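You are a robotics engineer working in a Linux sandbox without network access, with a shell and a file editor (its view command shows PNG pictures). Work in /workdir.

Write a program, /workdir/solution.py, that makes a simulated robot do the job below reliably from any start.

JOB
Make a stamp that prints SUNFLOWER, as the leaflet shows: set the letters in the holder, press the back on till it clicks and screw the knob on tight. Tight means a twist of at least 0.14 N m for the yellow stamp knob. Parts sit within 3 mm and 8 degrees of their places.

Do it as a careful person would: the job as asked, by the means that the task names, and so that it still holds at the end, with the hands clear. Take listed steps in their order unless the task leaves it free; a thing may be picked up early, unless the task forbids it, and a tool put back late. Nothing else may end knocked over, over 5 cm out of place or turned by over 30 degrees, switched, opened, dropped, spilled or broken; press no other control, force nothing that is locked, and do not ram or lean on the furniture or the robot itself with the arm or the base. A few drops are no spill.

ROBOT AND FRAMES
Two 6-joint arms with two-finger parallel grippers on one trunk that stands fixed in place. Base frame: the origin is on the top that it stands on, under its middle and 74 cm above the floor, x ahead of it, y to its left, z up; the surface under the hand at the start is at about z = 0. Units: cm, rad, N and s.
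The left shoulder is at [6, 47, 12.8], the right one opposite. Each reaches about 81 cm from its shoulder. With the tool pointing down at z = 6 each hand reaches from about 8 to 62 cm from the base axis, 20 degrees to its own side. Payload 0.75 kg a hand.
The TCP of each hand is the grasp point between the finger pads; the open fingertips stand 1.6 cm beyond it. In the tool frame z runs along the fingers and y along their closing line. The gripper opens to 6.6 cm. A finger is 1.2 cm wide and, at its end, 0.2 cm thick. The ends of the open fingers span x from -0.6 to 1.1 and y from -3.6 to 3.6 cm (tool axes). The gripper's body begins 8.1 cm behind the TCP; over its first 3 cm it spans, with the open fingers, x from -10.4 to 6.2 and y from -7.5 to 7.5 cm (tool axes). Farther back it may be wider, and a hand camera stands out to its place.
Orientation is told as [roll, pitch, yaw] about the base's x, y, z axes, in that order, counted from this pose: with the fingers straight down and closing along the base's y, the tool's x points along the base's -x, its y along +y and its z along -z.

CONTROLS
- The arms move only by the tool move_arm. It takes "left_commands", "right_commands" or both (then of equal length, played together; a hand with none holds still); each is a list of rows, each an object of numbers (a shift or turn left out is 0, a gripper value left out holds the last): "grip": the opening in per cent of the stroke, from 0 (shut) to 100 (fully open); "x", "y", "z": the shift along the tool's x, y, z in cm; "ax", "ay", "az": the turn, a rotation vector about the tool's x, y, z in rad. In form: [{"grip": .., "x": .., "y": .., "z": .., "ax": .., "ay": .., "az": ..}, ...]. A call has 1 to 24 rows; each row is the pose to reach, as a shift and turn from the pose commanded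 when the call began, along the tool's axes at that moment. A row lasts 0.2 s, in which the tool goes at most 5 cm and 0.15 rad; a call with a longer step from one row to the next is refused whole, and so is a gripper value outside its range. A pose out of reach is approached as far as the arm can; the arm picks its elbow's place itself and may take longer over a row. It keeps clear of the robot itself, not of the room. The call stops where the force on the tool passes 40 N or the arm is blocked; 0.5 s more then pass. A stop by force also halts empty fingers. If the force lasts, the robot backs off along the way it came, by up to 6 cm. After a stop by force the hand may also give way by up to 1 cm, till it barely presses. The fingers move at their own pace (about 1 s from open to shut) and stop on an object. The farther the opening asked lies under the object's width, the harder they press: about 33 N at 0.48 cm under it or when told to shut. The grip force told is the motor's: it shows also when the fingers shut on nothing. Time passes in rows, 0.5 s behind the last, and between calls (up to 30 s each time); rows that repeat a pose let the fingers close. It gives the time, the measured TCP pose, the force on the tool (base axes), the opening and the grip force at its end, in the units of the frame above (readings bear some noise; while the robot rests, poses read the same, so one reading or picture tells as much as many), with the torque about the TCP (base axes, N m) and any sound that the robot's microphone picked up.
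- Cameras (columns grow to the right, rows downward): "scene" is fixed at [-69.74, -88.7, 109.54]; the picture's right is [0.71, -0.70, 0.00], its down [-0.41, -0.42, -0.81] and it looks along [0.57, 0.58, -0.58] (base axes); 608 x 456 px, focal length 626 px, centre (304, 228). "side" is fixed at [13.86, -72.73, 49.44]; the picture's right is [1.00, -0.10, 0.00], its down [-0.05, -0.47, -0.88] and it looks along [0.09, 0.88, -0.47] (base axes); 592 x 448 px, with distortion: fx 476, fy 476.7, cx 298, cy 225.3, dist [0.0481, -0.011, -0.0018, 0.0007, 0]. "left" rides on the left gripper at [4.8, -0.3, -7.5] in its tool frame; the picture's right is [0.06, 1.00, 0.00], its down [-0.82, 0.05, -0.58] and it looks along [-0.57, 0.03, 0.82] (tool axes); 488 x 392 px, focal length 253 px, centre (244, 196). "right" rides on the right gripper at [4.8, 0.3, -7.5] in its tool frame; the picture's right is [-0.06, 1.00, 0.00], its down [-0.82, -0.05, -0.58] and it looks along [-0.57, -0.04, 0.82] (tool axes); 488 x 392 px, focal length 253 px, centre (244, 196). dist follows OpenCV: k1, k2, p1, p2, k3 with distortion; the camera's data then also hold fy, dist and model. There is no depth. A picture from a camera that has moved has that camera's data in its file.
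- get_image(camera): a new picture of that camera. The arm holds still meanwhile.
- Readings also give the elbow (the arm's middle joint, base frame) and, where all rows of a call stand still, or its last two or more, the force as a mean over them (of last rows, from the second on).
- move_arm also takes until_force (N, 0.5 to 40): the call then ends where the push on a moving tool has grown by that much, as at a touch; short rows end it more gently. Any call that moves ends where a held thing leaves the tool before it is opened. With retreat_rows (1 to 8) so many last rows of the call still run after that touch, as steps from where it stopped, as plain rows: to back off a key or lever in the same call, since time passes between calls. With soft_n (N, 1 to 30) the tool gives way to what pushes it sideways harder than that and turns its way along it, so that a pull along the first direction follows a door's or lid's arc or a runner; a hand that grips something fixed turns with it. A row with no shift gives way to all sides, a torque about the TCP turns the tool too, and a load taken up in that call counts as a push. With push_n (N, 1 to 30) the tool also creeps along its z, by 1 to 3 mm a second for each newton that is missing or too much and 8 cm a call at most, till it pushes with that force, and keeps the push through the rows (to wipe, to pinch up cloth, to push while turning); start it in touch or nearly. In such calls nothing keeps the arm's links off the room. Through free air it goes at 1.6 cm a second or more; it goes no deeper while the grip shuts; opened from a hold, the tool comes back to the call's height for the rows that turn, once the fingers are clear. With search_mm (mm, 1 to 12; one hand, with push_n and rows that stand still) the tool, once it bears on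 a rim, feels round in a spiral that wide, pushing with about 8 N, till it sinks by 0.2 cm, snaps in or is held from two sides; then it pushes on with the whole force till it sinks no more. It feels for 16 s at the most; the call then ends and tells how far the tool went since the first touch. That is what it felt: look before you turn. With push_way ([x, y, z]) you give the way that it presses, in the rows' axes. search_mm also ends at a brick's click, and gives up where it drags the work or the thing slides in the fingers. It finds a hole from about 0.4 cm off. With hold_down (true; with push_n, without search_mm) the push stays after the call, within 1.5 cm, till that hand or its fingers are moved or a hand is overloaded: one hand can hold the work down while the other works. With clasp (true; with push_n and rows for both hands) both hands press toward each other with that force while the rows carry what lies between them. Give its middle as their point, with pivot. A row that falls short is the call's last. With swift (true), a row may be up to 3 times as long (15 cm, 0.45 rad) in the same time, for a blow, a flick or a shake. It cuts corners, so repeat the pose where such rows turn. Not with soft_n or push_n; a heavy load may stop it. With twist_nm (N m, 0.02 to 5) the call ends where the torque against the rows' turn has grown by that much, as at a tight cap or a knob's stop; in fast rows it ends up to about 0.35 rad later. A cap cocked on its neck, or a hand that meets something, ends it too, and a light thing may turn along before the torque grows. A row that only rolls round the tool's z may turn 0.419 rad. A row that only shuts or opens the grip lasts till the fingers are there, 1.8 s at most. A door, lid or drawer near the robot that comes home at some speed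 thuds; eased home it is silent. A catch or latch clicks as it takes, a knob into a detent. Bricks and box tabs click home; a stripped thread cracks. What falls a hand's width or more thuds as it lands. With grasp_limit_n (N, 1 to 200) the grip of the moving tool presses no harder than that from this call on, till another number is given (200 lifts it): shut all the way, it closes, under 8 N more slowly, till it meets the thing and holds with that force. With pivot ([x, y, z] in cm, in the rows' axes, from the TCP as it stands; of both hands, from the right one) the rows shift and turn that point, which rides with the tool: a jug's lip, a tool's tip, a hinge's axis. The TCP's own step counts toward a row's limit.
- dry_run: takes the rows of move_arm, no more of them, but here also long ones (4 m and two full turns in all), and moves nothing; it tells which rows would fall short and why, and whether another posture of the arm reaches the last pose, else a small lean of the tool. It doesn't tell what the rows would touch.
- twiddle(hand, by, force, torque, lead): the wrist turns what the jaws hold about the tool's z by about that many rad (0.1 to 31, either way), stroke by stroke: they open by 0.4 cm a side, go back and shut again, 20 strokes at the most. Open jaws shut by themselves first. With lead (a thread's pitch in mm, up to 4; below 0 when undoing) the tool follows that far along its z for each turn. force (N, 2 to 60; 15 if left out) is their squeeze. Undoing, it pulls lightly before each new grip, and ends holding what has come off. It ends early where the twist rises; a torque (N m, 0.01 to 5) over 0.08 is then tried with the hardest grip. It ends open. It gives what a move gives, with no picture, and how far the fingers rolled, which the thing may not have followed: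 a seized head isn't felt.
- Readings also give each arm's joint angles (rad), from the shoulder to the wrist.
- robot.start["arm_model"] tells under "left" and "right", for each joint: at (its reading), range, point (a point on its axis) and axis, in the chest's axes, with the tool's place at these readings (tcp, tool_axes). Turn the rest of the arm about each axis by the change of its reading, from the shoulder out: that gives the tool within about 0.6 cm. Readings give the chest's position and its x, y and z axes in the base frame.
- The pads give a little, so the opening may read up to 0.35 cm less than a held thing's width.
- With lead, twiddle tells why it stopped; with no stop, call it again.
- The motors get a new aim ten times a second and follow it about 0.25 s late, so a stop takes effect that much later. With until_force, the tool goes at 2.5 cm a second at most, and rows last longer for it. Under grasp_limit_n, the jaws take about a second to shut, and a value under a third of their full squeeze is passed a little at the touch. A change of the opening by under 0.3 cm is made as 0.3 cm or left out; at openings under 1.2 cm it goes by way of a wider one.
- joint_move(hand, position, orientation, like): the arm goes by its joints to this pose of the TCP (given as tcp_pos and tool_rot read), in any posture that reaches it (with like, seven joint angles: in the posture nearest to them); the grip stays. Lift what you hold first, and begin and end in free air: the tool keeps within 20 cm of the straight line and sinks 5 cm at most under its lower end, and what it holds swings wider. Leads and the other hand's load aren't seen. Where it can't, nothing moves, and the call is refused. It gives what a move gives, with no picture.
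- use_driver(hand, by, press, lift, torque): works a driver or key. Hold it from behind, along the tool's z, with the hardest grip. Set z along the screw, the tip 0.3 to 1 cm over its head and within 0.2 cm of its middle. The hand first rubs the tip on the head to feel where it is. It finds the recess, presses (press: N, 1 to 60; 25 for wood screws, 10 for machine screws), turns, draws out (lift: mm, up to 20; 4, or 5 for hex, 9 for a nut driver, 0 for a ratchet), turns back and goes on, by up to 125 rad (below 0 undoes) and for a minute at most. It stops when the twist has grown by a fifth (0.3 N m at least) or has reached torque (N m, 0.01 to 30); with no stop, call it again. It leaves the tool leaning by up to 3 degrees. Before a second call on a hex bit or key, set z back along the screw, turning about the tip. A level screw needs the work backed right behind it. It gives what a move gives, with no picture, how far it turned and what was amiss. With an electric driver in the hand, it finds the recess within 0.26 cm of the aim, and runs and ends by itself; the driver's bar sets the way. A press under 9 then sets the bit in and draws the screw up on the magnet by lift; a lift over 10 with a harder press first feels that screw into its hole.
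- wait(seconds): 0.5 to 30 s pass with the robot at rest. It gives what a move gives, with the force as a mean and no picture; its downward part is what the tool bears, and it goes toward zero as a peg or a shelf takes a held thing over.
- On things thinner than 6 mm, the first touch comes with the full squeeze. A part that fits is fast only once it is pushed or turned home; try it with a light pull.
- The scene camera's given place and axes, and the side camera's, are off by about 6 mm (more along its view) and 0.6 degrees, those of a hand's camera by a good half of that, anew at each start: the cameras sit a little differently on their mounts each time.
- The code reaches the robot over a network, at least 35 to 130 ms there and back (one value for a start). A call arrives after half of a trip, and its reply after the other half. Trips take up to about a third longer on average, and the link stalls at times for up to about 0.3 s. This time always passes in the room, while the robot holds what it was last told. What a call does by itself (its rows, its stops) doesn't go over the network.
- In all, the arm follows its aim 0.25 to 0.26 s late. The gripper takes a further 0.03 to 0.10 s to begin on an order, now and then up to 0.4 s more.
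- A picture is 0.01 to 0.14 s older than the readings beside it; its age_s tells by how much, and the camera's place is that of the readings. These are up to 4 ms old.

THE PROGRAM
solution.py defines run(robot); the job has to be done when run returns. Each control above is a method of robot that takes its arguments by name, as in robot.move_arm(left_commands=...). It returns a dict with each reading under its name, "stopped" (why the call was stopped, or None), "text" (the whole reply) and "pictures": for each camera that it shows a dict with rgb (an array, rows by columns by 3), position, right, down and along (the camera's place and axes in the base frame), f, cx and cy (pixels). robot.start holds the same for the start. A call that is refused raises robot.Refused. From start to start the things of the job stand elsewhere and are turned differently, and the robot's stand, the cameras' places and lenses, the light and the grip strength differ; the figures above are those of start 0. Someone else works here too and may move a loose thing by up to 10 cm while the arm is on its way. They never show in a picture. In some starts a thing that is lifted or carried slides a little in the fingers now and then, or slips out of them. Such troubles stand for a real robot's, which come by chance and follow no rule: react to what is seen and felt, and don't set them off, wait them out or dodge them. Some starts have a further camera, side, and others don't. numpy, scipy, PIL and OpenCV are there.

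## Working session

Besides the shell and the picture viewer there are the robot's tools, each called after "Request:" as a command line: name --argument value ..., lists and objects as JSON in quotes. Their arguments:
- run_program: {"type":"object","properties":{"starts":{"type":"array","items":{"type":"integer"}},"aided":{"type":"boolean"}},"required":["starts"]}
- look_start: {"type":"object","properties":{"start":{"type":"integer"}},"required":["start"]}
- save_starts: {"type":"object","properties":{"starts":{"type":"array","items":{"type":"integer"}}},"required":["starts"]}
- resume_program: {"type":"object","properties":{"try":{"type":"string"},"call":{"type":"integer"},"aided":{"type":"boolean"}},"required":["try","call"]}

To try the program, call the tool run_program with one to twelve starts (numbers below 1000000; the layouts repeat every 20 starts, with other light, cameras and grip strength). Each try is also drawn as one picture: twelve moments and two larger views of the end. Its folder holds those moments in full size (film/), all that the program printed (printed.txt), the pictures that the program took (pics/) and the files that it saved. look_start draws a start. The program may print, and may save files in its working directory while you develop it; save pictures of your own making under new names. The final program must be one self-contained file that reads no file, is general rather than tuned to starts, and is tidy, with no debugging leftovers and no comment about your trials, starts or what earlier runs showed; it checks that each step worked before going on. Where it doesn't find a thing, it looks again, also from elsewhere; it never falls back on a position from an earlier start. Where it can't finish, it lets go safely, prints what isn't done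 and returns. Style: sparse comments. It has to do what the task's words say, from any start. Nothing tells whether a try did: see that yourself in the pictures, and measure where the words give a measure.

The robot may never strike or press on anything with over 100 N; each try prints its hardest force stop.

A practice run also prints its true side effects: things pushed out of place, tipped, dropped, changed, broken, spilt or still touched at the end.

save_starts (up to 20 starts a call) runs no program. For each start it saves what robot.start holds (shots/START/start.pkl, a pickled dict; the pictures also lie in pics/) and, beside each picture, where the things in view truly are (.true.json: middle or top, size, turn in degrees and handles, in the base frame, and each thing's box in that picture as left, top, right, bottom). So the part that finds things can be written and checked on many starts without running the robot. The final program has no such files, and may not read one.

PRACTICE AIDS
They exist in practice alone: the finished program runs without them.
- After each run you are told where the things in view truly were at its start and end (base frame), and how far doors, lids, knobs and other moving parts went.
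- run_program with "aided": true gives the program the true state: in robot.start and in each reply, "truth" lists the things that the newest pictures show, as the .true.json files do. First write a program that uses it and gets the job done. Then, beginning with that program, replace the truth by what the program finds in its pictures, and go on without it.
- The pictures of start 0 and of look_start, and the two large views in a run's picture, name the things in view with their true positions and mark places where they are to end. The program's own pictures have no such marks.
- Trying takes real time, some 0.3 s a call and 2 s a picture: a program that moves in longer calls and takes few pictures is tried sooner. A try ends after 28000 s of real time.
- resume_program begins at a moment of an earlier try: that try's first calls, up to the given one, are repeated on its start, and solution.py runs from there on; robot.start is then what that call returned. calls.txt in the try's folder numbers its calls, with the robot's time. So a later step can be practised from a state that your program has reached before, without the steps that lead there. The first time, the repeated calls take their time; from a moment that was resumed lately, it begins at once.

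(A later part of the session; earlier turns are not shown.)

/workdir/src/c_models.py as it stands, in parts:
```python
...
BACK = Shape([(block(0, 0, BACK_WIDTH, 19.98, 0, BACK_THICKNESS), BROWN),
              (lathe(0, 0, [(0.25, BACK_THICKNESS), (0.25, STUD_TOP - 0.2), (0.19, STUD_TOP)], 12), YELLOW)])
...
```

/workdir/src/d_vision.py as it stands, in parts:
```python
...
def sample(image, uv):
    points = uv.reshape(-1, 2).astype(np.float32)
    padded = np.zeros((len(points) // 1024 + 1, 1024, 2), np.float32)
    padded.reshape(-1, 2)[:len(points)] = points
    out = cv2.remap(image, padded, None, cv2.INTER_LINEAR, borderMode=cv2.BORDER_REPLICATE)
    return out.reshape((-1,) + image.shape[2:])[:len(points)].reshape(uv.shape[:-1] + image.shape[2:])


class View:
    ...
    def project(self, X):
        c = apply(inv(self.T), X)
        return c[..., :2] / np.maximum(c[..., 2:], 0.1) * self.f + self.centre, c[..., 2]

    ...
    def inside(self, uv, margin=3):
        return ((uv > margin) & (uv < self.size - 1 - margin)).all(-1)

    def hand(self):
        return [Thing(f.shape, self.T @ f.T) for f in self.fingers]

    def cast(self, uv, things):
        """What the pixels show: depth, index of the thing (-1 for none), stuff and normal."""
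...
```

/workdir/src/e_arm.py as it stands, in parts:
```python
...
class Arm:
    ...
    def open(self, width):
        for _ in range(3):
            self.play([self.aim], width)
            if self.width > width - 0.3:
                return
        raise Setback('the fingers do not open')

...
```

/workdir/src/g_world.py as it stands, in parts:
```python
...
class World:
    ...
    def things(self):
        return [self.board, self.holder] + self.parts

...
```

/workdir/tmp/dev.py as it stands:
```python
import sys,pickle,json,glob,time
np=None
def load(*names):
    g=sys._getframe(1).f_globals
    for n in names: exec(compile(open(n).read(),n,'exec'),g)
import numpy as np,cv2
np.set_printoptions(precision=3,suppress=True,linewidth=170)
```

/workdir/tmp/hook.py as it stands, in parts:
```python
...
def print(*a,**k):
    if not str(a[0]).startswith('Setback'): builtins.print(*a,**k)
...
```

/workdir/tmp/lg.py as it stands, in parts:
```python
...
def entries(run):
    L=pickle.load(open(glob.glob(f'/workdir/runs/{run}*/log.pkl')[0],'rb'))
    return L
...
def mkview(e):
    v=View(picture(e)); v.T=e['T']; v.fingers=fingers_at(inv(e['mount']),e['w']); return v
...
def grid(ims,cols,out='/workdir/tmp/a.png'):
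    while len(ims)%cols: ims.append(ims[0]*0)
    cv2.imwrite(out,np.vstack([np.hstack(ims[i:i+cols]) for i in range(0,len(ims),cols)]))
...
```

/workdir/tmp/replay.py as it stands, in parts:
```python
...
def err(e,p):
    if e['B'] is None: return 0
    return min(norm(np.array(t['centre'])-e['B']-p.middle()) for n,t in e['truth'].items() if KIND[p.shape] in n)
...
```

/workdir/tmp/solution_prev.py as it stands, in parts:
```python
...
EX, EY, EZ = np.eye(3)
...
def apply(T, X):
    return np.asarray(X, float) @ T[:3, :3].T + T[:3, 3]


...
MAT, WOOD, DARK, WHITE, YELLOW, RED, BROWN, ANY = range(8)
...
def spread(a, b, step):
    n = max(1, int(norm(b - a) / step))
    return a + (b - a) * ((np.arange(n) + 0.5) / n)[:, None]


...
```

Request:
run_program --starts '[25,34,24,33]' --aided true

```text
start 25: the program ran to its end; ended at 810 s after 461 calls; force stops 0; side effects: none; picture: runs/023_start25/film.png
truly, at the start (base frame, cm): letter o peg middle [30.7, 8.5, 3.1], turned 119.0 degrees; letter f peg middle [28.5, 29.0, 3.3], turned -90.0 degrees; letter s peg middle [28.9, -7.9, 3.1], turned 146.0 degrees; letter w peg middle [33.0, -30.0, 3.1], turned -59.0 degrees; letter e peg middle [11.2, 9.6, 0.8], turned 81.0 degrees; letter r peg middle [18.4, 1.8, 3.1], turned 35.0 degrees; letter n peg middle [13.5, -16.4, 0.8], turned -49.0 degrees; letter l peg middle [12.7, -5.8, 2.2], turned 38.0 degrees; letter u peg middle [16.1, -5.2, 3.1], turned -144.0 degrees; stamp back middle [36.5, 23.5, 2.0], turned 65.0 degrees; yellow stamp knob middle [42.9, -3.6, 2.7], turned -99.0 degrees; letter y peg middle [28.5, -18.5, 3.3], turned -90.0 degrees; letter holder middle [24.0, 3.0, 4.1], turned -90.0 degrees; letter a peg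 middle [28.5, 24.5, 3.3], turned -90.0 degrees; stamp board middle [31.5, 3.0, 1.4], turned -90.0 degrees; stamp leaflet middle [58.3, 3.0, 13.3], turned -90.0 degrees
truly, at the end (base frame, cm): letter o peg middle [24.0, 1.3, 3.4], turned 90.0 degrees; letter f peg middle [24.0, 4.8, 3.4], turned -91.0 degrees; letter s peg middle [24.0, 10.0, 3.4], turned 89.0 degrees; letter w peg middle [24.0, -0.5, 3.4], turned -89.0 degrees; letter e peg middle [24.0, -2.2, 3.4], turned -90.0 degrees; letter r peg middle [24.0, -4.0, 3.4], turned -90.0 degrees; letter n peg middle [24.0, 6.5, 3.4], turned -91.0 degrees; letter l peg middle [24.0, 3.1, 3.4], turned -90.0 degrees; letter u peg middle [24.0, 8.3, 3.4], turned -91.0 degrees; stamp back middle [24.0, 3.0, 6.6], turned 90.0 degrees; yellow stamp knob middle [24.0, 3.0, 8.5], turned -158.0 degrees; letter d peg middle [21.5, 29.0, 3.3], turned -90.0 degrees; letter a peg middle [28.5, 24.5, 3.3], turned -90.0 degrees
t810 real1115 cpu88 looks131 ['395:from close by the peg reads ', '623:it is not where it was seen']

start 34: the program ran to its end; ended at 837 s after 500 calls; force stops 0; side effects: none; picture: runs/023_start34/film.png
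truly, at the start (base frame, cm): letter o peg middle [38.1, -3.5, 3.1], turned 6.0 degrees; letter f peg middle [34.4, 32.2, 3.1], turned 135.0 degrees; letter s peg middle [44.7, -3.0, 3.1], turned -11.0 degrees; letter w peg middle [36.6, -28.4, 3.1], turned 82.0 degrees; letter e peg middle [26.2, 16.0, 3.1], turned -170.0 degrees; letter r peg middle [23.1, -3.1, 3.1], turned -115.0 degrees; letter n peg middle [17.1, 9.6, 0.8], turned -128.0 degrees; letter l peg middle [18.2, -3.6, 2.2], turned -163.0 degrees; letter u peg middle [14.7, 4.1, 0.8], turned -124.0 degrees; stamp back middle [43.4, 9.8, 2.0], turned 40.0 degrees; yellow stamp knob middle [36.0, -14.1, 2.7], turned -137.0 degrees; letter a peg middle [33.5, 24.5, 3.3], turned -90.0 degrees; letter d peg middle [26.5, 29.0, 3.3], turned -90.0 degrees; letter holder middle [29.0, 3.0, 4.1], turned -90.0 degrees; letter y peg middle [33.5, -18.5, 3.3], turned -90.0 degrees; stamp board middle [36.5, 3.0, 1.4], turned -90.0 degrees
truly, at the end (base frame, cm): letter o peg middle [29.0, 1.3, 3.4], turned 90.0 degrees; letter f peg middle [29.0, 4.8, 3.4], turned -90.0 degrees; letter s peg middle [29.0, 10.0, 3.4], turned 90.0 degrees; letter w peg middle [29.0, -0.5, 3.4], turned -90.0 degrees; letter e peg middle [29.0, -2.3, 3.4], turned -90.0 degrees; letter r peg middle [29.0, -4.0, 3.4], turned -90.0 degrees; letter n peg middle [29.0, 6.5, 3.4], turned -89.0 degrees; letter l peg middle [29.0, 3.0, 3.4], turned -90.0 degrees; letter u peg middle [29.0, 8.3, 3.4], turned -90.0 degrees; stamp back middle [29.0, 3.0, 6.6], turned -90.0 degrees; yellow stamp knob middle [29.0, 3.0, 8.5], turned -88.0 degrees; letter d peg middle [26.5, 29.0, 3.3], turned -90.0 degrees; letter a peg middle [33.5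, 24.5, 3.3], turned -90.0 degrees; letter y peg middle [33.5, -18.5, 3.3], turned -90.0 degrees
t837 real1203 cpu112 looks130 ['33:it has shifted in the finger']

start 24: the program ran to its end; ended at 641 s after 412 calls; force stops 0; side effects: none; picture: runs/023_start24/film.png
truly, at the start (base frame, cm): letter o peg middle [47.9, -4.7, 3.1], turned 72.0 degrees; letter f peg middle [37.8, 28.3, 3.1], turned 77.0 degrees; letter s peg middle [32.9, 3.0, 3.1], turned -69.0 degrees; letter w peg middle [33.1, -29.4, 3.1], turned 66.0 degrees; letter e peg middle [19.1, 4.0, 2.2], turned 23.0 degrees; letter r peg middle [23.3, 8.5, 3.1], turned 110.0 degrees; letter n peg middle [21.2, -0.4, 3.1], turned -89.0 degrees; letter l peg middle [18.8, -7.5, 2.2], turned 66.0 degrees; letter u peg middle [17.7, -14.1, 2.2], turned -154.0 degrees; stamp back middle [41.7, -1.4, 2.3], turned -82.0 degrees; yellow stamp knob middle [34.4, 7.9, 2.7], turned 180.0 degrees; letter y peg middle [33.5, -18.5, 3.3], turned -90.0 degrees; letter a peg middle [33.5, 24.5, 3.3], turned -90.0 degrees; letter d peg middle [26.5, 29.0, 3.3], turned -90.0 degrees; letter holder middle [29.0, 3.0, 4.1], turned -90.0 degrees; stamp board middle [36.5, 3.0, 1.4], turned -90.0 degrees
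truly, at the end (base frame, cm): letter o peg middle [29.0, 1.2, 3.4], turned 90.0 degrees; letter f peg middle [29.0, 4.7, 3.4], turned -90.0 degrees; letter s peg middle [29.0, 10.0, 3.4], turned -90.0 degrees; letter e peg middle [29.1, -2.3, 3.4], turned -90.0 degrees; letter r peg middle [29.0, -4.1, 3.4], turned -90.0 degrees; letter n peg middle [29.0, 6.5, 3.4], turned -90.0 degrees; letter l peg middle [29.0, 2.9, 3.4], turned -89.0 degrees; letter u peg middle [29.0, 8.2, 3.4], turned -90.0 degrees; stamp back middle [29.0, 2.9, 6.6], turned -90.0 degrees; yellow stamp knob middle [29.0, 2.9, 8.5], turned -56.0 degrees; letter d peg middle [26.5, 29.0, 3.3], turned -90.0 degrees; letter a peg middle [33.5, 24.5, 3.3], turned -90.0 degrees; letter y peg middle [33.5, -18.5, 3.3], turned -90.0 degrees
t641 real954 cpu74 looks102 []

start 33: the program ran to its end; ended at 1308 s after 601 calls; force stops 0; side effects: none; picture: runs/023_start33/film.png
truly, at the start (base frame, cm): letter o peg middle [38.1, -2.6, 3.1], turned 26.0 degrees; letter f peg middle [30.3, 30.5, 3.1], turned -21.0 degrees; letter s peg middle [34.9, -22.1, 3.1], turned 33.0 degrees; letter w peg middle [30.6, -31.6, 3.1], turned 95.0 degrees; letter e peg middle [12.7, 17.1, 2.2], turned -58.0 degrees; letter r peg middle [20.0, 4.3, 3.1], turned 15.0 degrees; letter n peg middle [17.2, -19.8, 3.1], turned -15.0 degrees; letter l peg middle [13.3, 3.4, 2.2], turned 82.0 degrees; letter u peg middle [20.1, -5.2, 3.1], turned -137.0 degrees; stamp back middle [35.0, 14.2, 2.5], turned 95.0 degrees; yellow stamp knob middle [28.5, 0.7, 2.7], turned 178.0 degrees; letter a peg middle [28.5, 19.5, 3.3], turned -90.0 degrees; letter y peg middle [28.5, -23.5, 3.3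], turned -90.0 degrees; letter holder middle [24.0, -2.0, 4.1], turned -90.0 degrees; stamp board middle [31.5, -2.0, 1.4], turned -90.0 degrees; letter d peg middle [21.5, 24.0, 3.3], turned -90.0 degrees
truly, at the end (base frame, cm): letter o peg middle [24.0, -3.8, 3.4], turned 89.0 degrees; letter f peg middle [24.0, -0.3, 3.4], turned -90.0 degrees; letter s peg middle [24.0, 5.0, 3.4], turned 90.0 degrees; letter w peg middle [24.0, -5.5, 3.4], turned -90.0 degrees; letter e peg middle [24.0, -7.3, 3.4], turned -90.0 degrees; letter r peg middle [24.0, -9.0, 3.4], turned -89.0 degrees; letter n peg middle [24.0, 1.5, 3.4], turned -91.0 degrees; letter l peg middle [24.0, -2.0, 3.4], turned -90.0 degrees; letter u peg middle [24.0, 3.2, 3.4], turned -91.0 degrees; stamp back middle [40.4, 6.0, 2.2], turned 89.0 degrees; yellow stamp knob middle [28.5, 0.7, 2.7], turned 177.0 degrees; letter y peg middle [28.5, -23.5, 3.3], turned -90.0 degrees; letter d peg middle [21.5, 24.0, 3.3], turned -90.0 degrees; letter a peg middle [28.5, 19.5, 3.3], turned -90.0 degrees
CUT
t1308 real1537 cpu173 looks186 ['377:stopped in row 9 (left hand)', '558:stopped in row 10 (left hand', '577:stopped in row 3 (left hand)', '775:it was not found', '853:the arm fell short of a pose', '982:the arm fell short of a pose', '1023:the arm fell short of a pose', '1112:the arm fell short of a pose', '1247:the arm fell short of a pose', '1305:the arm fell short of a pose']
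```

```bash
cd /workdir; cat > tmp/lo.sh <<'E'
#!/bin/bash
# run from to [width]
awk -v a=$2 -v b=$3 '{c=substr($2,2)+0; if (c>=a && c<=b) print}' /workdir/runs/$1/log.txt | cut -c1-${4:-200}
E
chmod +x tmp/lo.sh; grep "SETBACK\|!!\|press_back\|PLAN back" runs/023_start33/log.txt | cut -c1-260 | head -24
```

```text
 376.9 c220    !! stopped in row 9 (left hand): the held thing left the tool; the commanded pose is now the measured one
 376.9 c220 SETBACK stopped in row 9 (left hand): the held thing left the tool; the commanded pose is now the measured one ['line', 'follow', 'order', 'order']
 537.2 c319 >> press_back
 537.2 c319 PLAN back [3.45, 16.23, 2.46] up1.00 left pitch -17.98 cost 0 final 0.0s
 557.6 c329    !! stopped in row 10 (left hand): the held thing left the tool; the commanded pose is now the measured one
 557.6 c329 SETBACK stopped in row 10 (left hand): the held thing left the tool; the commanded pose is now the measured one ['swing', 'follow', 'order', 'order']
 558.3 c330 >> press_back
 566.5 c335 PLAN back [1.45, 7.34, 2.59] up1.00 left pitch -18.22 cost 0 final 0.0s
 577.4 c343    !! stopped in row 3 (left hand): the held thing left the tool; the commanded pose is now the measured one
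 577.4 c343 SETBACK stopped in row 3 (left hand): the held thing left the tool; the commanded pose is now the measured one ['line', 'follow', 'order', 'order']
 595.4 c355 >> press_back
 774.6 c419 SETBACK it was not found ['g', 'press_back', 'fetch', 'find']
 774.6 c419 >> press_back
 852.7 c442    !! right hand out of reach, approached as far as the arm can: row 21 (row 21: the arm would meet the robot's body; short by 0.5 cm and 0.035 rad)
 852.7 c442 SETBACK the arm fell short of a pose ['swing', 'follow', 'order', 'order']
 852.7 c442 >> press_back
 981.8 c490    !! right hand out of reach, approached as far as the arm can: row 20 (row 20: the arm would meet the robot's body; short by 1.0 cm and 0.035 rad)
 981.8 c490 SETBACK the arm fell short of a pose ['swing', 'follow', 'order', 'order']
 981.8 c490 >> press_back
1023.4 c502    !! right hand out of reach, approached as far as the arm can: row 19 (row 19: the arm would meet the robot's body; short by 1.7 cm and 0.07 rad)
1023.4 c502 SETBACK the arm fell short of a pose ['swing', 'follow', 'order', 'order']
1023.4 c502 >> press_back
1111.8 c528    !! right hand out of reach, approached as far as the arm can: row 17 (row 17: the arm would meet the robot's body; short by 0.4 cm and 0.017 rad)
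1111.8 c528 SETBACK the arm fell short of a pose ['swing', 'follow', 'order', 'order']
```

View /workdir/runs/023_start33/film.png

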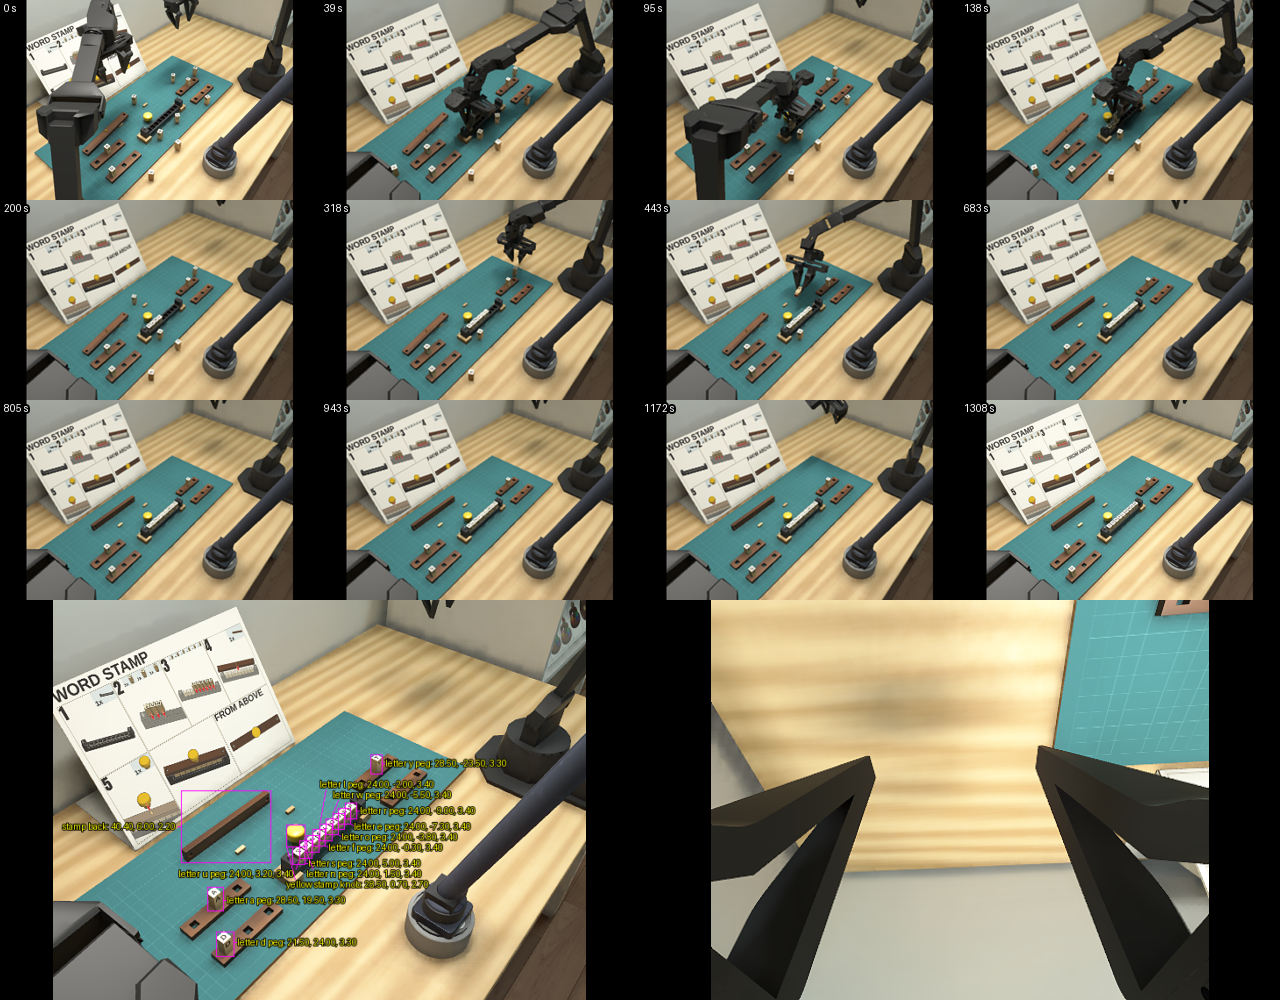

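```bash
cd /workdir; tmp/lo.sh 023_start33 214 226 190; echo; tmp/lo.sh 023_start33 319 358 190; sed -n '327,331p;341,356p' runs/023_start33/texts.txt | cut -c1-150
```

```text
 367.9 c217 look 64 l 1.0s 0.92/168 h0 mv [0.2, 0.4, -0.4] R:0.65/r5 E~*:0.88/e1
 367.9 c217    picked 1.39 [-0.4, -0.2, 0.7, -12.4, -19.0, 3.2]
 367.9 c217 >> put_down
 374.4 c219 look 65 l 0.2s 0.84/269 h0 mv [0.5, -0.3, 1.7] back~:0.85/1 E~*:0.88/e1
 376.9 c220    !! stopped in row 9 (left hand): the held thing left the tool; the commanded pose is now the measured one
 376.9 c220 SETBACK stopped in row 9 (left hand): the held thing left the tool; the commanded pose is now the measured one ['line', 'follow', 'order', 'order']
 379.5 c222 >> set_letter 7
 379.5 c222 >> scan 8
 382.7 c225 look 66 l 0.5s 0.84/548 h0 mv [-0.2, 0.2, -0.5] A:0.99/a1 back~:0.64/1 +e?:0.00/e1
 382.7 c225 >> inspect e?

 537.2 c319 look 93 r 0.7s 0.87/445 h101 mv [-0.0, 0.1, -0.3] A:0.93/a1 O:1.00/o1 W:0.98/w0 R:0.99/r1 D:0.83/d2 L:1.00/l1 E:0.98/e1
 537.2 c319 >> press_back
 537.2 c319 PLAN back [3.45, 16.23, 2.46] up1.00 left pitch -17.98 cost 0 final 0.0s
 547.4 c323 look 94 l 0.4s 0.81/596 h12 mv [0.1, -0.3, 1.1] back~:0.94/0
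 550.2 c325 look 95 l 0.4s 0.72/440 h0 mv [-0.3, 0.2, -0.1] back~:0.83/0
 553.9 c328 look 96 l 0.7s 0.83/470 h29 mv [0.3, -0.1, -0.2] back~*:0.85/0
 553.9 c328    picked 2.5 [-0.1, 0.1, -0.4, 1.4, -0.9, 5.9]
 557.6 c329    !! stopped in row 10 (left hand): the held thing left the tool; the commanded pose is now the measured one
 557.6 c329 SETBACK stopped in row 10 (left hand): the held thing left the tool; the commanded pose is now the measured one ['swing', 'follow', 'order', 'order']
 558.3 c330 >> press_back
 558.3 c330 >> scan 8
 561.8 c333 look 97 l 1.5s 0.80/685 h114 mv [-0.0, 0.5, -0.9] O:1.00/o1 y?:0.81/y1 W:1.00/w0 S:1.00/s1 R:1.00/r1 knob:0.97/0 F:1.00/f1 L:1.00/l1 U:1.00/u1 N:1.00/n1 E:1.00/e1 +back~:0.00/3
 561.8 c333 >> inspect back
 566.5 c335 look 98 l 0.7s 0.77/444 h87 mv [-0.1, -0.3, 0.8] knob:1.00/1 back~:0.59/19
 566.5 c335 PLAN back [1.45, 7.34, 2.59] up1.00 left pitch -18.22 cost 0 final 0.0s
 570.2 c338 look 99 l 0.9s 0.72/379 h39 mv [0.1, -0.4, -0.0] O:0.97/o1 S:0.98/s1 knob:0.90/0 F:0.99/f1 L:1.00/l1 U:0.97/u1 N:0.97/n1 back~:0.83/18
 573.8 c340 look 100 l 0.4s 0.63/324 h11 mv [-0.3, 0.1, 0.3] back~:0.78/14
 577.4 c343    !! stopped in row 3 (left hand): the held thing left the tool; the commanded pose is now the measured one
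 577.4 c343 SETBACK stopped in row 3 (left hand): the held thing left the tool; the commanded pose is now the measured one ['line', 'follow', 'order', 'order']
 580.1 c346 look 101 l 0.8s 0.81/257 h55 mv [0.3, 0.2, -0.3] O:1.00/o1 W:1.00/w0 S:0.98/s1 R:0.86/r1 knob:0.86/0 F:0.99/f1 L:0.97/l1 U:0.98/u1 N:0.99/n1 E:1.00/e1 back~*:0.01/13
 580.1 c346 >> put_down
 586.1 c349 look 102 l 0.4s 0.78/264 h32 mv [0.2, 0.2, 0.4] knob:0.89/1 back~*:0.00/13
 589.0 c351 look 103 l 0.4s 0.64/236 h0 mv [-0.2, -0.1, -0.1] back~*:0.00/13
 595.4 c355 look 104 l 0.7s 0.71/376 h30 mv [0.2, 0.4, -0.1] knob:0.84/1 LOST back:0.25/13
 595.4 c355 >> press_back
 595.4 c355 >> scan 8
 598.4 c357 look 105 l 0.8s 0.79/733 h75 mv [0.3, 0.3, 0.1] A:0.95/a1 S:1.00/s1 knob:0.82/1 F:1.00/f1 L:1.00/l1 U:1.00/u1 N:1.00/n1
 598.4 c357 >> scan 8
327 move_arm left {'left_commands': 8} [35.06, 14.42, 10.11] [-0.9, -0.4, -2.7] [-0.07, -0.04, 0.0] 2.5 time: 553.9
328 get_image  {'camera': 'left'} taken
329 move_arm left {'left_commands': 10} [24.77, -1.43, 9.64] [1.2, -1.5, 1.7] [0.09, 0.05, -0.03] 0.0 time: 557.6 | stopped in row 10 (left hand): the
330 move_arm left {'left_commands': 1, 'grasp_limit_n': 200} [24.77, -1.43, 9.63] [0.9, -1.9, -0.1] [0.06, 0.02, -0.02] 0.0 time: 558.3
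331 joint_move left {'hand': 'left'} [24.69, -1.31, 9.81] [-1.1, 2.3, -1.6] [-0.04, -0.08, 0.02] 0.0 time: 559.2
341 move_arm left {'left_commands': 1} [33.08, 4.99, 3.15] [-2.3, 2.8, -0.2] [-0.08, -0.04, 0.0] 4.0 time: 575.0
342 move_arm left {'left_commands': 1, 'grasp_limit_n': 200} [33.06, 4.94, 3.15] [-1.6, 3.1, 3.1] [0.02, 0.09, -0.01] 2.57 time: 576.2
343 move_arm left {'left_commands': 8} [33.04, 4.96, 4.74] [-0.5, 1.0, -2.7] [-0.07, -0.01, 0.02] 1.09 time: 577.4 | stopped in row 3 (left hand): the
344 move_arm left {'left_commands': 1, 'grasp_limit_n': 200} [33.07, 4.97, 4.77] [0.3, 0.5, 0.6] [0.05, 0.08, 0.01] 1.09 time: 578.1
345 move_arm left {'left_commands': 7} [33.2, 4.81, 10.82] [-0.2, -0.2, -3.0] [-0.07, -0.02, 0.05] 1.09 time: 580.1
346 get_image  {'camera': 'left'} taken
347 joint_move left {'hand': 'left'} [33.15, 4.97, 11.01] [-1.0, 2.4, -2.1] [-0.11, -0.03, 0.01] 1.09 time: 583.9
348 move_arm left {'left_commands': 8} [39.94, 7.37, 9.48] [-3.0, 2.9, -1.2] [0.0, -0.09, 0.01] 1.09 time: 586.1
349 get_image  {'camera': 'left'} taken
350 move_arm left {'left_commands': 9} [39.91, 7.3, 3.26] [-0.3, 1.2, 2.6] [-0.08, 0.08, -0.03] 1.09 time: 589.0
351 get_image  {'camera': 'left'} taken
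352 move_arm left {'left_commands': 7} [39.95, 7.27, 3.16] [-4.7, 6.7, 16.8] [0.35, 0.17, -0.02] 1.09 time: 591.4
353 move_arm left {'left_commands': 1} [39.95, 7.26, 3.16] [0.2, -0.5, 0.4] [0.01, 0.01, 0.01] 1.99 time: 593.2
354 move_arm left {'left_commands': 8} [39.93, 7.24, 9.49] [-0.3, 0.0, -2.2] [-0.06, -0.05, 0.01] 1.99 time: 595.4
355 get_image  {'camera': 'left'} taken
356 move_arm left {'left_commands': 8} [37.63, 13.99, 17.94] [0.6, -1.4, -2.2] [-0.11, -0.06, -0.02] 6.6 time: 598.4
```

```bash
cd /workdir; python tmp/lg.py 023_start33 1 3 97 98 99 100 101 104; python - <<'E'
import pickle
L=pickle.load(open('/workdir/runs/023_start33/log.pkl','rb'))
for i in (97,100,101,104): 
    e=L[i]; t=e['truth']['stamp back']; print(i,{k:v for k,v in t.items() if k in('centre','size','turn','yaw','yaw_deg','tilt')}, [T.round(2)[:3].tolist() for n,T in e['things'] if n=='back'])
print(t)
E
```

```text
97 {'centre': [33.8, 3.9, 1.8], 'size': [20.0, 2.6, 2.1], 'yaw': 112.0, 'tilt': 141} [[[-0.92, 0.39, 0.02, 2.16], [-0.39, -0.92, -0.01, 5.94], [0.01, -0.02, 1.0, 1.07]]]
100 {'centre': [33.8, 3.9, 1.8], 'size': [20.0, 2.6, 2.1], 'yaw': 112.0, 'tilt': 141} [[[-0.92, 0.38, 0.05, 1.61], [-0.38, -0.92, 0.04, 6.86], [0.06, 0.01, 1.0, 1.4]]]
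101 {'centre': [34.1, 3.8, 9.8], 'size': [20.0, 2.6, 2.1], 'yaw': 112.0, 'tilt': 93} [[[-0.93, 0.37, 0.03, 1.68], [-0.37, -0.93, 0.05, 6.69], [0.05, 0.04, 1.0, 9.08]]]
104 {'centre': [40.4, 6.0, 2.2], 'size': [20.0, 2.6, 2.1], 'yaw': 89.0, 'tilt': 90} []
{'name': 'stamp back', 'centre': [40.4, 6.0, 2.2], 'size': [20.0, 2.6, 2.1], 'yaw': 89.0, 'tilt': 90, 'foot_top_z': [0.9, 3.5]}
```

View /workdir/tmp/a.png

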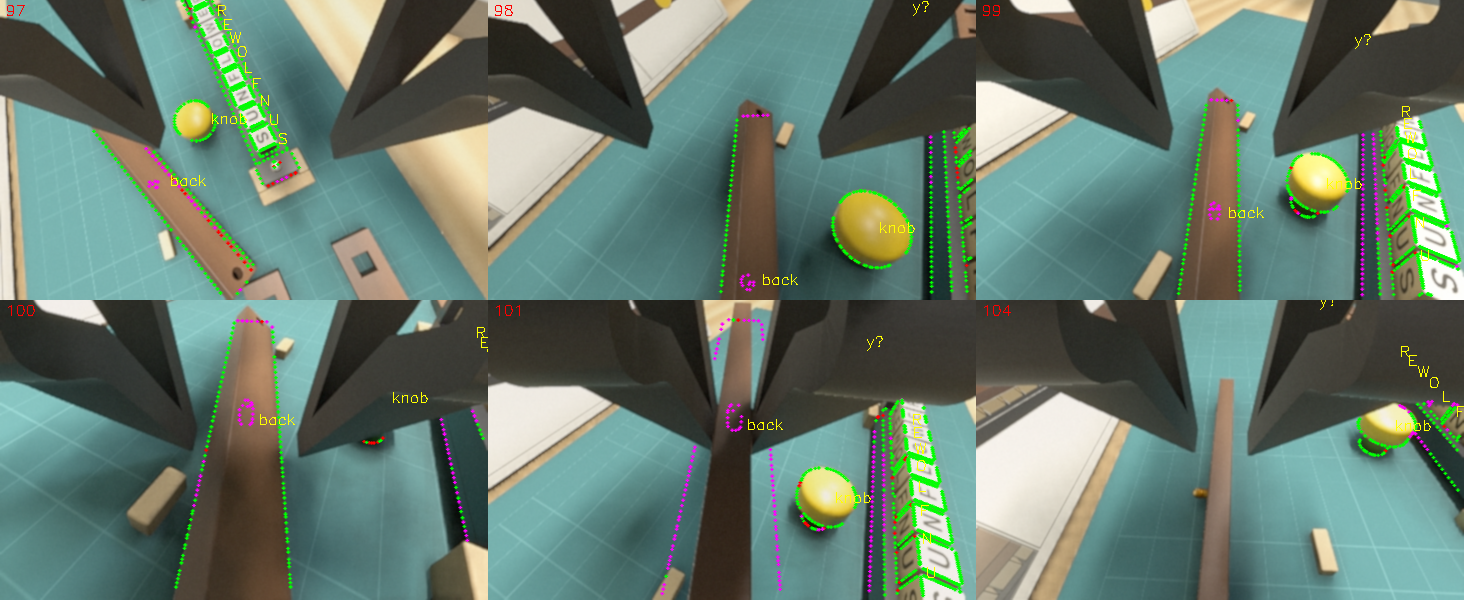

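```bash
cd /workdir; grep "out of reach" runs/023_start33/texts.txt | cut -c1-75; python - <<'E'
import pickle,numpy as np
M=pickle.load(open('/workdir/runs/023_start33/moves.pkl','rb'))
L=pickle.load(open('/workdir/runs/023_start33/log.pkl','rb'))
np.set_printoptions(precision=2,suppress=True)
for c in (442,490,502,528):
    m=next(m for m in M if m['call']>c and m['side']=='right'); print(m['call'],m['q0'])
E
tmp/lo.sh 023_start34 17 30 170;  grep -B7 -A4 SETBACK runs/023_start25/log.txt | cut -c1-170
```

```text
442 move_arm right {'right_commands': 24} [10.38, -64.85, 18.3] [1.6, -2.1,
490 move_arm right {'right_commands': 22} [8.1, -59.69, 22.46] [1.7, -1.7, 
502 move_arm right {'right_commands': 21} [6.33, -63.45, 19.05] [1.5, -2.4,
528 move_arm right {'right_commands': 18} [10.38, -65.88, 17.84] [-0.3, -0.
577 move_arm right {'right_commands': 12} [20.67, -60.6, 16.95] [1.3, -2.4,
444 [-1.13 -0.71  2.33 -0.18  1.37 -2.46]
492 [-1.14 -0.82  2.23 -0.17  1.7  -1.37]
504 [-1.14 -0.75  2.34 -0.33  1.49 -2.23]
530 [-1.13 -0.23  2.07 -0.21  1.78 -1.07]
  29.9 c18 look 6 r 0.7s 0.86/404 h66 mv [-0.2, -0.1, -0.6] E:0.91/e1 back~:1.00/3 S*:0.90/s0
  32.9 c20 look 7 r 0.5s 0.88/410 h73 mv [-0.2, 0.2, 0.1] E:0.94/e1 S*:0.90/s0
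  32.9 c20 SETBACK it has shifted in the fingers ['set_letter', 'insert_peg', 'g', 'lower']
  35.5 c23 look 8 r 0.7s 0.87/414 h69 mv [0.1, -0.1, 0.0] E:0.88/e1 back~:1.00/3 S*:0.82/s1
  35.5 c23 >> put_down
  40.1 c25 look 9 r 0.4s 0.90/479 h0 mv [-0.3, -0.2, 0.5] A:0.99/a1 F:1.00/f1 back~:0.98/2 S*:0.98/s1
  43.1 c27 look 10 r 0.4s 0.86/343 h57 mv [-0.0, 0.3, 0.1] A:0.86/a1 back~:0.87/2 S*:0.96/s0
 367.1 c210    before [0.1, 0.3, 18.5, -0.6, -2.5, -0.4] [1.2, 1.3, 0.8]
 369.5 c211    felt [0.1, -0.3, 9.0, 1.9, 2.4, 0.6] [0.2, 1.4, 2.0]
 373.8 c215 look 66 r 0.8s 0.92/435 h136 mv [-0.1, 0.0, 0.1] S:1.00/s1 A:0.76/a1 F:1.00/f1 O:1.00/o1 W:0.99/w1 R~:0.87/r1 D:1.00/d1 L:1.00/l1 e?:0.94/e1
 373.8 c215 >> set_letter 7
 373.8 c215 PLAN e? [-20.27, 6.65, 0.75] up0.00 left pitch -30.16 cost 0.25 ('stop', [0.7, -8.2, 1.6], np.float64(0.0)) 1.3s
 390.8 c220 look 67 l 0.9s 0.00/0 h0 mv [0.0, 0.0, 0.0] 
 394.9 c222 look 68 l 0.2s 1.00/73 h0 mv [0.0, -0.4, 0.9] e?:0.77/e1
 394.9 c222 SETBACK from close by the peg reads otherwise ['fetch', 'g', 'pick', 'recheck']
 397.6 c223 >> set_letter 7
 397.6 c223 >> inspect e?
 400.0 c225 look 69 l 0.6s 0.83/119 h0 mv [0.1, 0.1, -1.5] R~:0.90/r1 e?:0.98/e1
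 400.0 c225 PLAN e? [-20.31, 6.68, 0.76] up0.00 left pitch -30.28 cost 0.25 ('stop', [6.3, -9.6, 1.6], np.float64(0.0)) 1.2s
--
 598.8 c344 >> put_down
 601.0 c346 look 105 r 0.3s 0.91/491 h97 mv [-0.2, 0.2, -0.3] knob*:0.93/1
 603.9 c348 look 106 r 0.3s 0.86/441 h76 mv [0.2, 0.0, 0.4] knob*:0.91/0
 609.4 c352 look 107 r 0.3s 0.89/512 h109 mv [0.2, -0.2, -0.2] knob:1.00/1
 609.4 c352 PLAN knob [1.11, 2.82, 2.64] up1.00 left pitch 0.0 cost 0.0 final 0.0s
 619.7 c356 look 108 l 0.3s 0.84/500 h130 mv [0.1, -0.2, 0.4] knob:1.00/1
 622.6 c358 look 109 l 0.4s 0.79/443 h56 mv [-0.2, 0.3, -0.1] +knob~:0.00/2 LOST knob:0.00/71
 622.6 c358 SETBACK it is not where it was seen ['fetch', 'g', 'pick', 'recheck']
 625.3 c359 >> screw_knob
 625.3 c359 >> start_knob
 625.3 c359 PLAN knob [6.02, -2.1, 2.4] up0.39 right pitch 19.87 cost 0.5 ('stop', [2.4, 2.5, 0.9], np.float64(1.0)) 1.3s
 636.0 c363 look 110 r 0.2s 0.93/505 h2 mv [0.1, 0.3, 0.2] knob~:0.95/1
```

```bash
cd /workdir; python - <<'E'
import pickle,numpy as np
ok,bad=pickle.load(open('/workdir/tmp/okbad.pkl','rb')); ok=np.array(ok); bad=np.array(bad)
np.set_printoptions(precision=2,suppress=True,linewidth=150)
print(ok.min(0),ok.max(0)); print(np.sort(ok[:,0])[:10],np.sort(bad[:,0])[:20])
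E
sed -n 17,21p runs/023_start34/texts.txt | cut -c1-150; python - <<'E'
import pickle,numpy as np
np.set_printoptions(precision=1,suppress=True,linewidth=150)
M=pickle.load(open('/workdir/runs/023_start34/moves.pkl','rb'))
for m in M:
    if 15<m['call']<=19: print(m['call'],m['who'][-3:],1000*(m['orders'][-1]-m['q1']),1000*(m['q1']-m['q0']),m['w'])
E
```

```text
[-1.16 -1.13  1.02 -1.13  0.4  -2.99] [1.32 0.75 2.83 1.14 1.91 2.97]
[-1.16 -1.12 -1.08 -1.08 -1.08 -1.08 -1.08 -1.04 -1.04 -1.04] [-1.16 -1.12 -1.12 -1.04 -1.02 -1.   -1.   -0.99 -0.98 -0.97 -0.95 -0.94 -0.93 -0.93 -0.85 -0.85 -0.84 -0.82 -0.79 -0.77]
17 move_arm right {'right_commands': 18} [29.15, 9.22, 12.88] [2.8, 5.3, 0.4] [-0.09, -0.01, 0.03] 1.38 time: 29.9
18 get_image  {'camera': 'right'} taken
19 move_arm right {'right_commands': 8} [29.13, 9.35, 11.18] [-0.3, 0.9, 2.4] [-0.09, 0.07, 0.03] 1.38 time: 32.9
20 get_image  {'camera': 'right'} taken
21 move_arm right {'right_commands': 1, 'grasp_limit_n': 200} [29.12, 9.34, 11.09] [0.4, 0.9, 1.7] [-0.09, 0.01, 0.03] 1.38 time: 34.3
17 ['swing', 'swing', 'follow'] [  2.3 -44.3  -2.4   7.4  -4.7  -1.5] [   97.6   -94.8   151.8   755.9  -327.9 -1838. ] [ 2.8  5.3  0.4 -0.1 -0.   0. ]
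19 ['lower', 'line', 'follow'] [ -0.4  -8.5   5.    1.4 -12.    0.5] [ -1.2   5.   53.9  22.2 -70.1 -26. ] [-0.3  0.9  2.4 -0.1  0.1  0. ]
```

```bash
cd /workdir; cat > tmp/stud.py <<'E'
from replay import *
R=[];ims=[]
for run in ('020_start17','022_start3','022_start8','023_start25','023_start34','023_start24','023_start33'):
    L=entries(run)
    for i,e in enumerate(L):
        sc=things(e); b=[t for t in sc if t.shape is BACK]
        if not b: continue
        b=b[0]; v=mkview(e)
        uv,d=v.project(apply(b.T,spread(1.3*EZ,2.1*EZ,0.1)))
        _,which,stuff,_=v.cast(uv,[b]+[t for t in sc if t is not b]+v.hand())
        shown=(which==0)&(stuff==YELLOW)&v.inside(uv)&(d>1)
        if shown.sum()<4: continue
        k=int(0.4*v.f/d.mean())*2+1
        y=sample(cv2.dilate(v.suits[...,YELLOW].copy(),np.ones((k,k))),uv[shown]).max()
        gb=v.colour[...,1]-v.colour[...,2]
        y2=sample(cv2.dilate(gb,np.ones((k,k))),uv[shown]).max()
        u=uv.mean(0).astype(int); im=cv2.getRectSubPix(v.rgb.astype(np.uint8)[...,::-1],(30,30),tuple(map(float,u)))
        R.append((y,y2,d.mean(),err(e,b),run,i,cv2.resize(im,None,fx=4,fy=4,interpolation=0)))
R.sort(key=lambda r:r[0]); print(len(R))
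for r in R[:24]: print(np.round(r[:4],2),r[4:6])
grid([r[6] for r in R[:24]]+[r[6] for r in R[24::len(R)//12]][:12],12)
E
python tmp/stud.py
```

```text
168
[ 0.    0.32 33.79  0.1 ] ('023_start33', 78)
[ 0.    0.33 20.59  0.35] ('023_start33', 97)
[ 0.    0.35 11.44  1.86] ('023_start33', 98)
[ 0.    0.37 12.95  1.75] ('023_start33', 99)
[0.   0.32 9.48 1.35] ('023_start33', 100)
[0.   0.22 9.09 1.34] ('023_start33', 101)
[0.   0.15 9.09 1.32] ('023_start33', 102)
[0.   0.15 9.09 1.27] ('023_start33', 103)
[ 0.    0.31 31.55 62.06] ('023_start33', 175)
[ 0.    0.32 22.32 52.34] ('023_start33', 179)
[ 0.04  0.41 30.69  0.04] ('022_start8', 65)
[ 0.08  0.4  50.58  0.04] ('023_start25', 59)
[ 0.09  0.47 33.45  0.1 ] ('023_start33', 77)
[ 0.12  0.3  33.45  0.1 ] ('023_start33', 79)
[ 0.13  0.5  23.2   0.08] ('023_start24', 22)
[ 0.17  0.3  32.31  0.06] ('022_start8', 29)
[ 0.19  0.46 35.24  0.04] ('022_start8', 66)
[ 0.24  0.4  33.03  0.04] ('022_start8', 79)
[ 0.27  0.45 31.52  0.04] ('022_start8', 80)
[ 0.31  0.52 19.57  0.1 ] ('023_start33', 66)
[ 0.32  0.56 21.45  0.14] ('023_start24', 23)
[ 0.35  0.54 30.55  0.71] ('023_start24', 0)
[ 0.35  0.55 33.44  0.04] ('022_start8', 64)
[ 0.35  0.58 18.86  0.07] ('022_start3', 53)
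```

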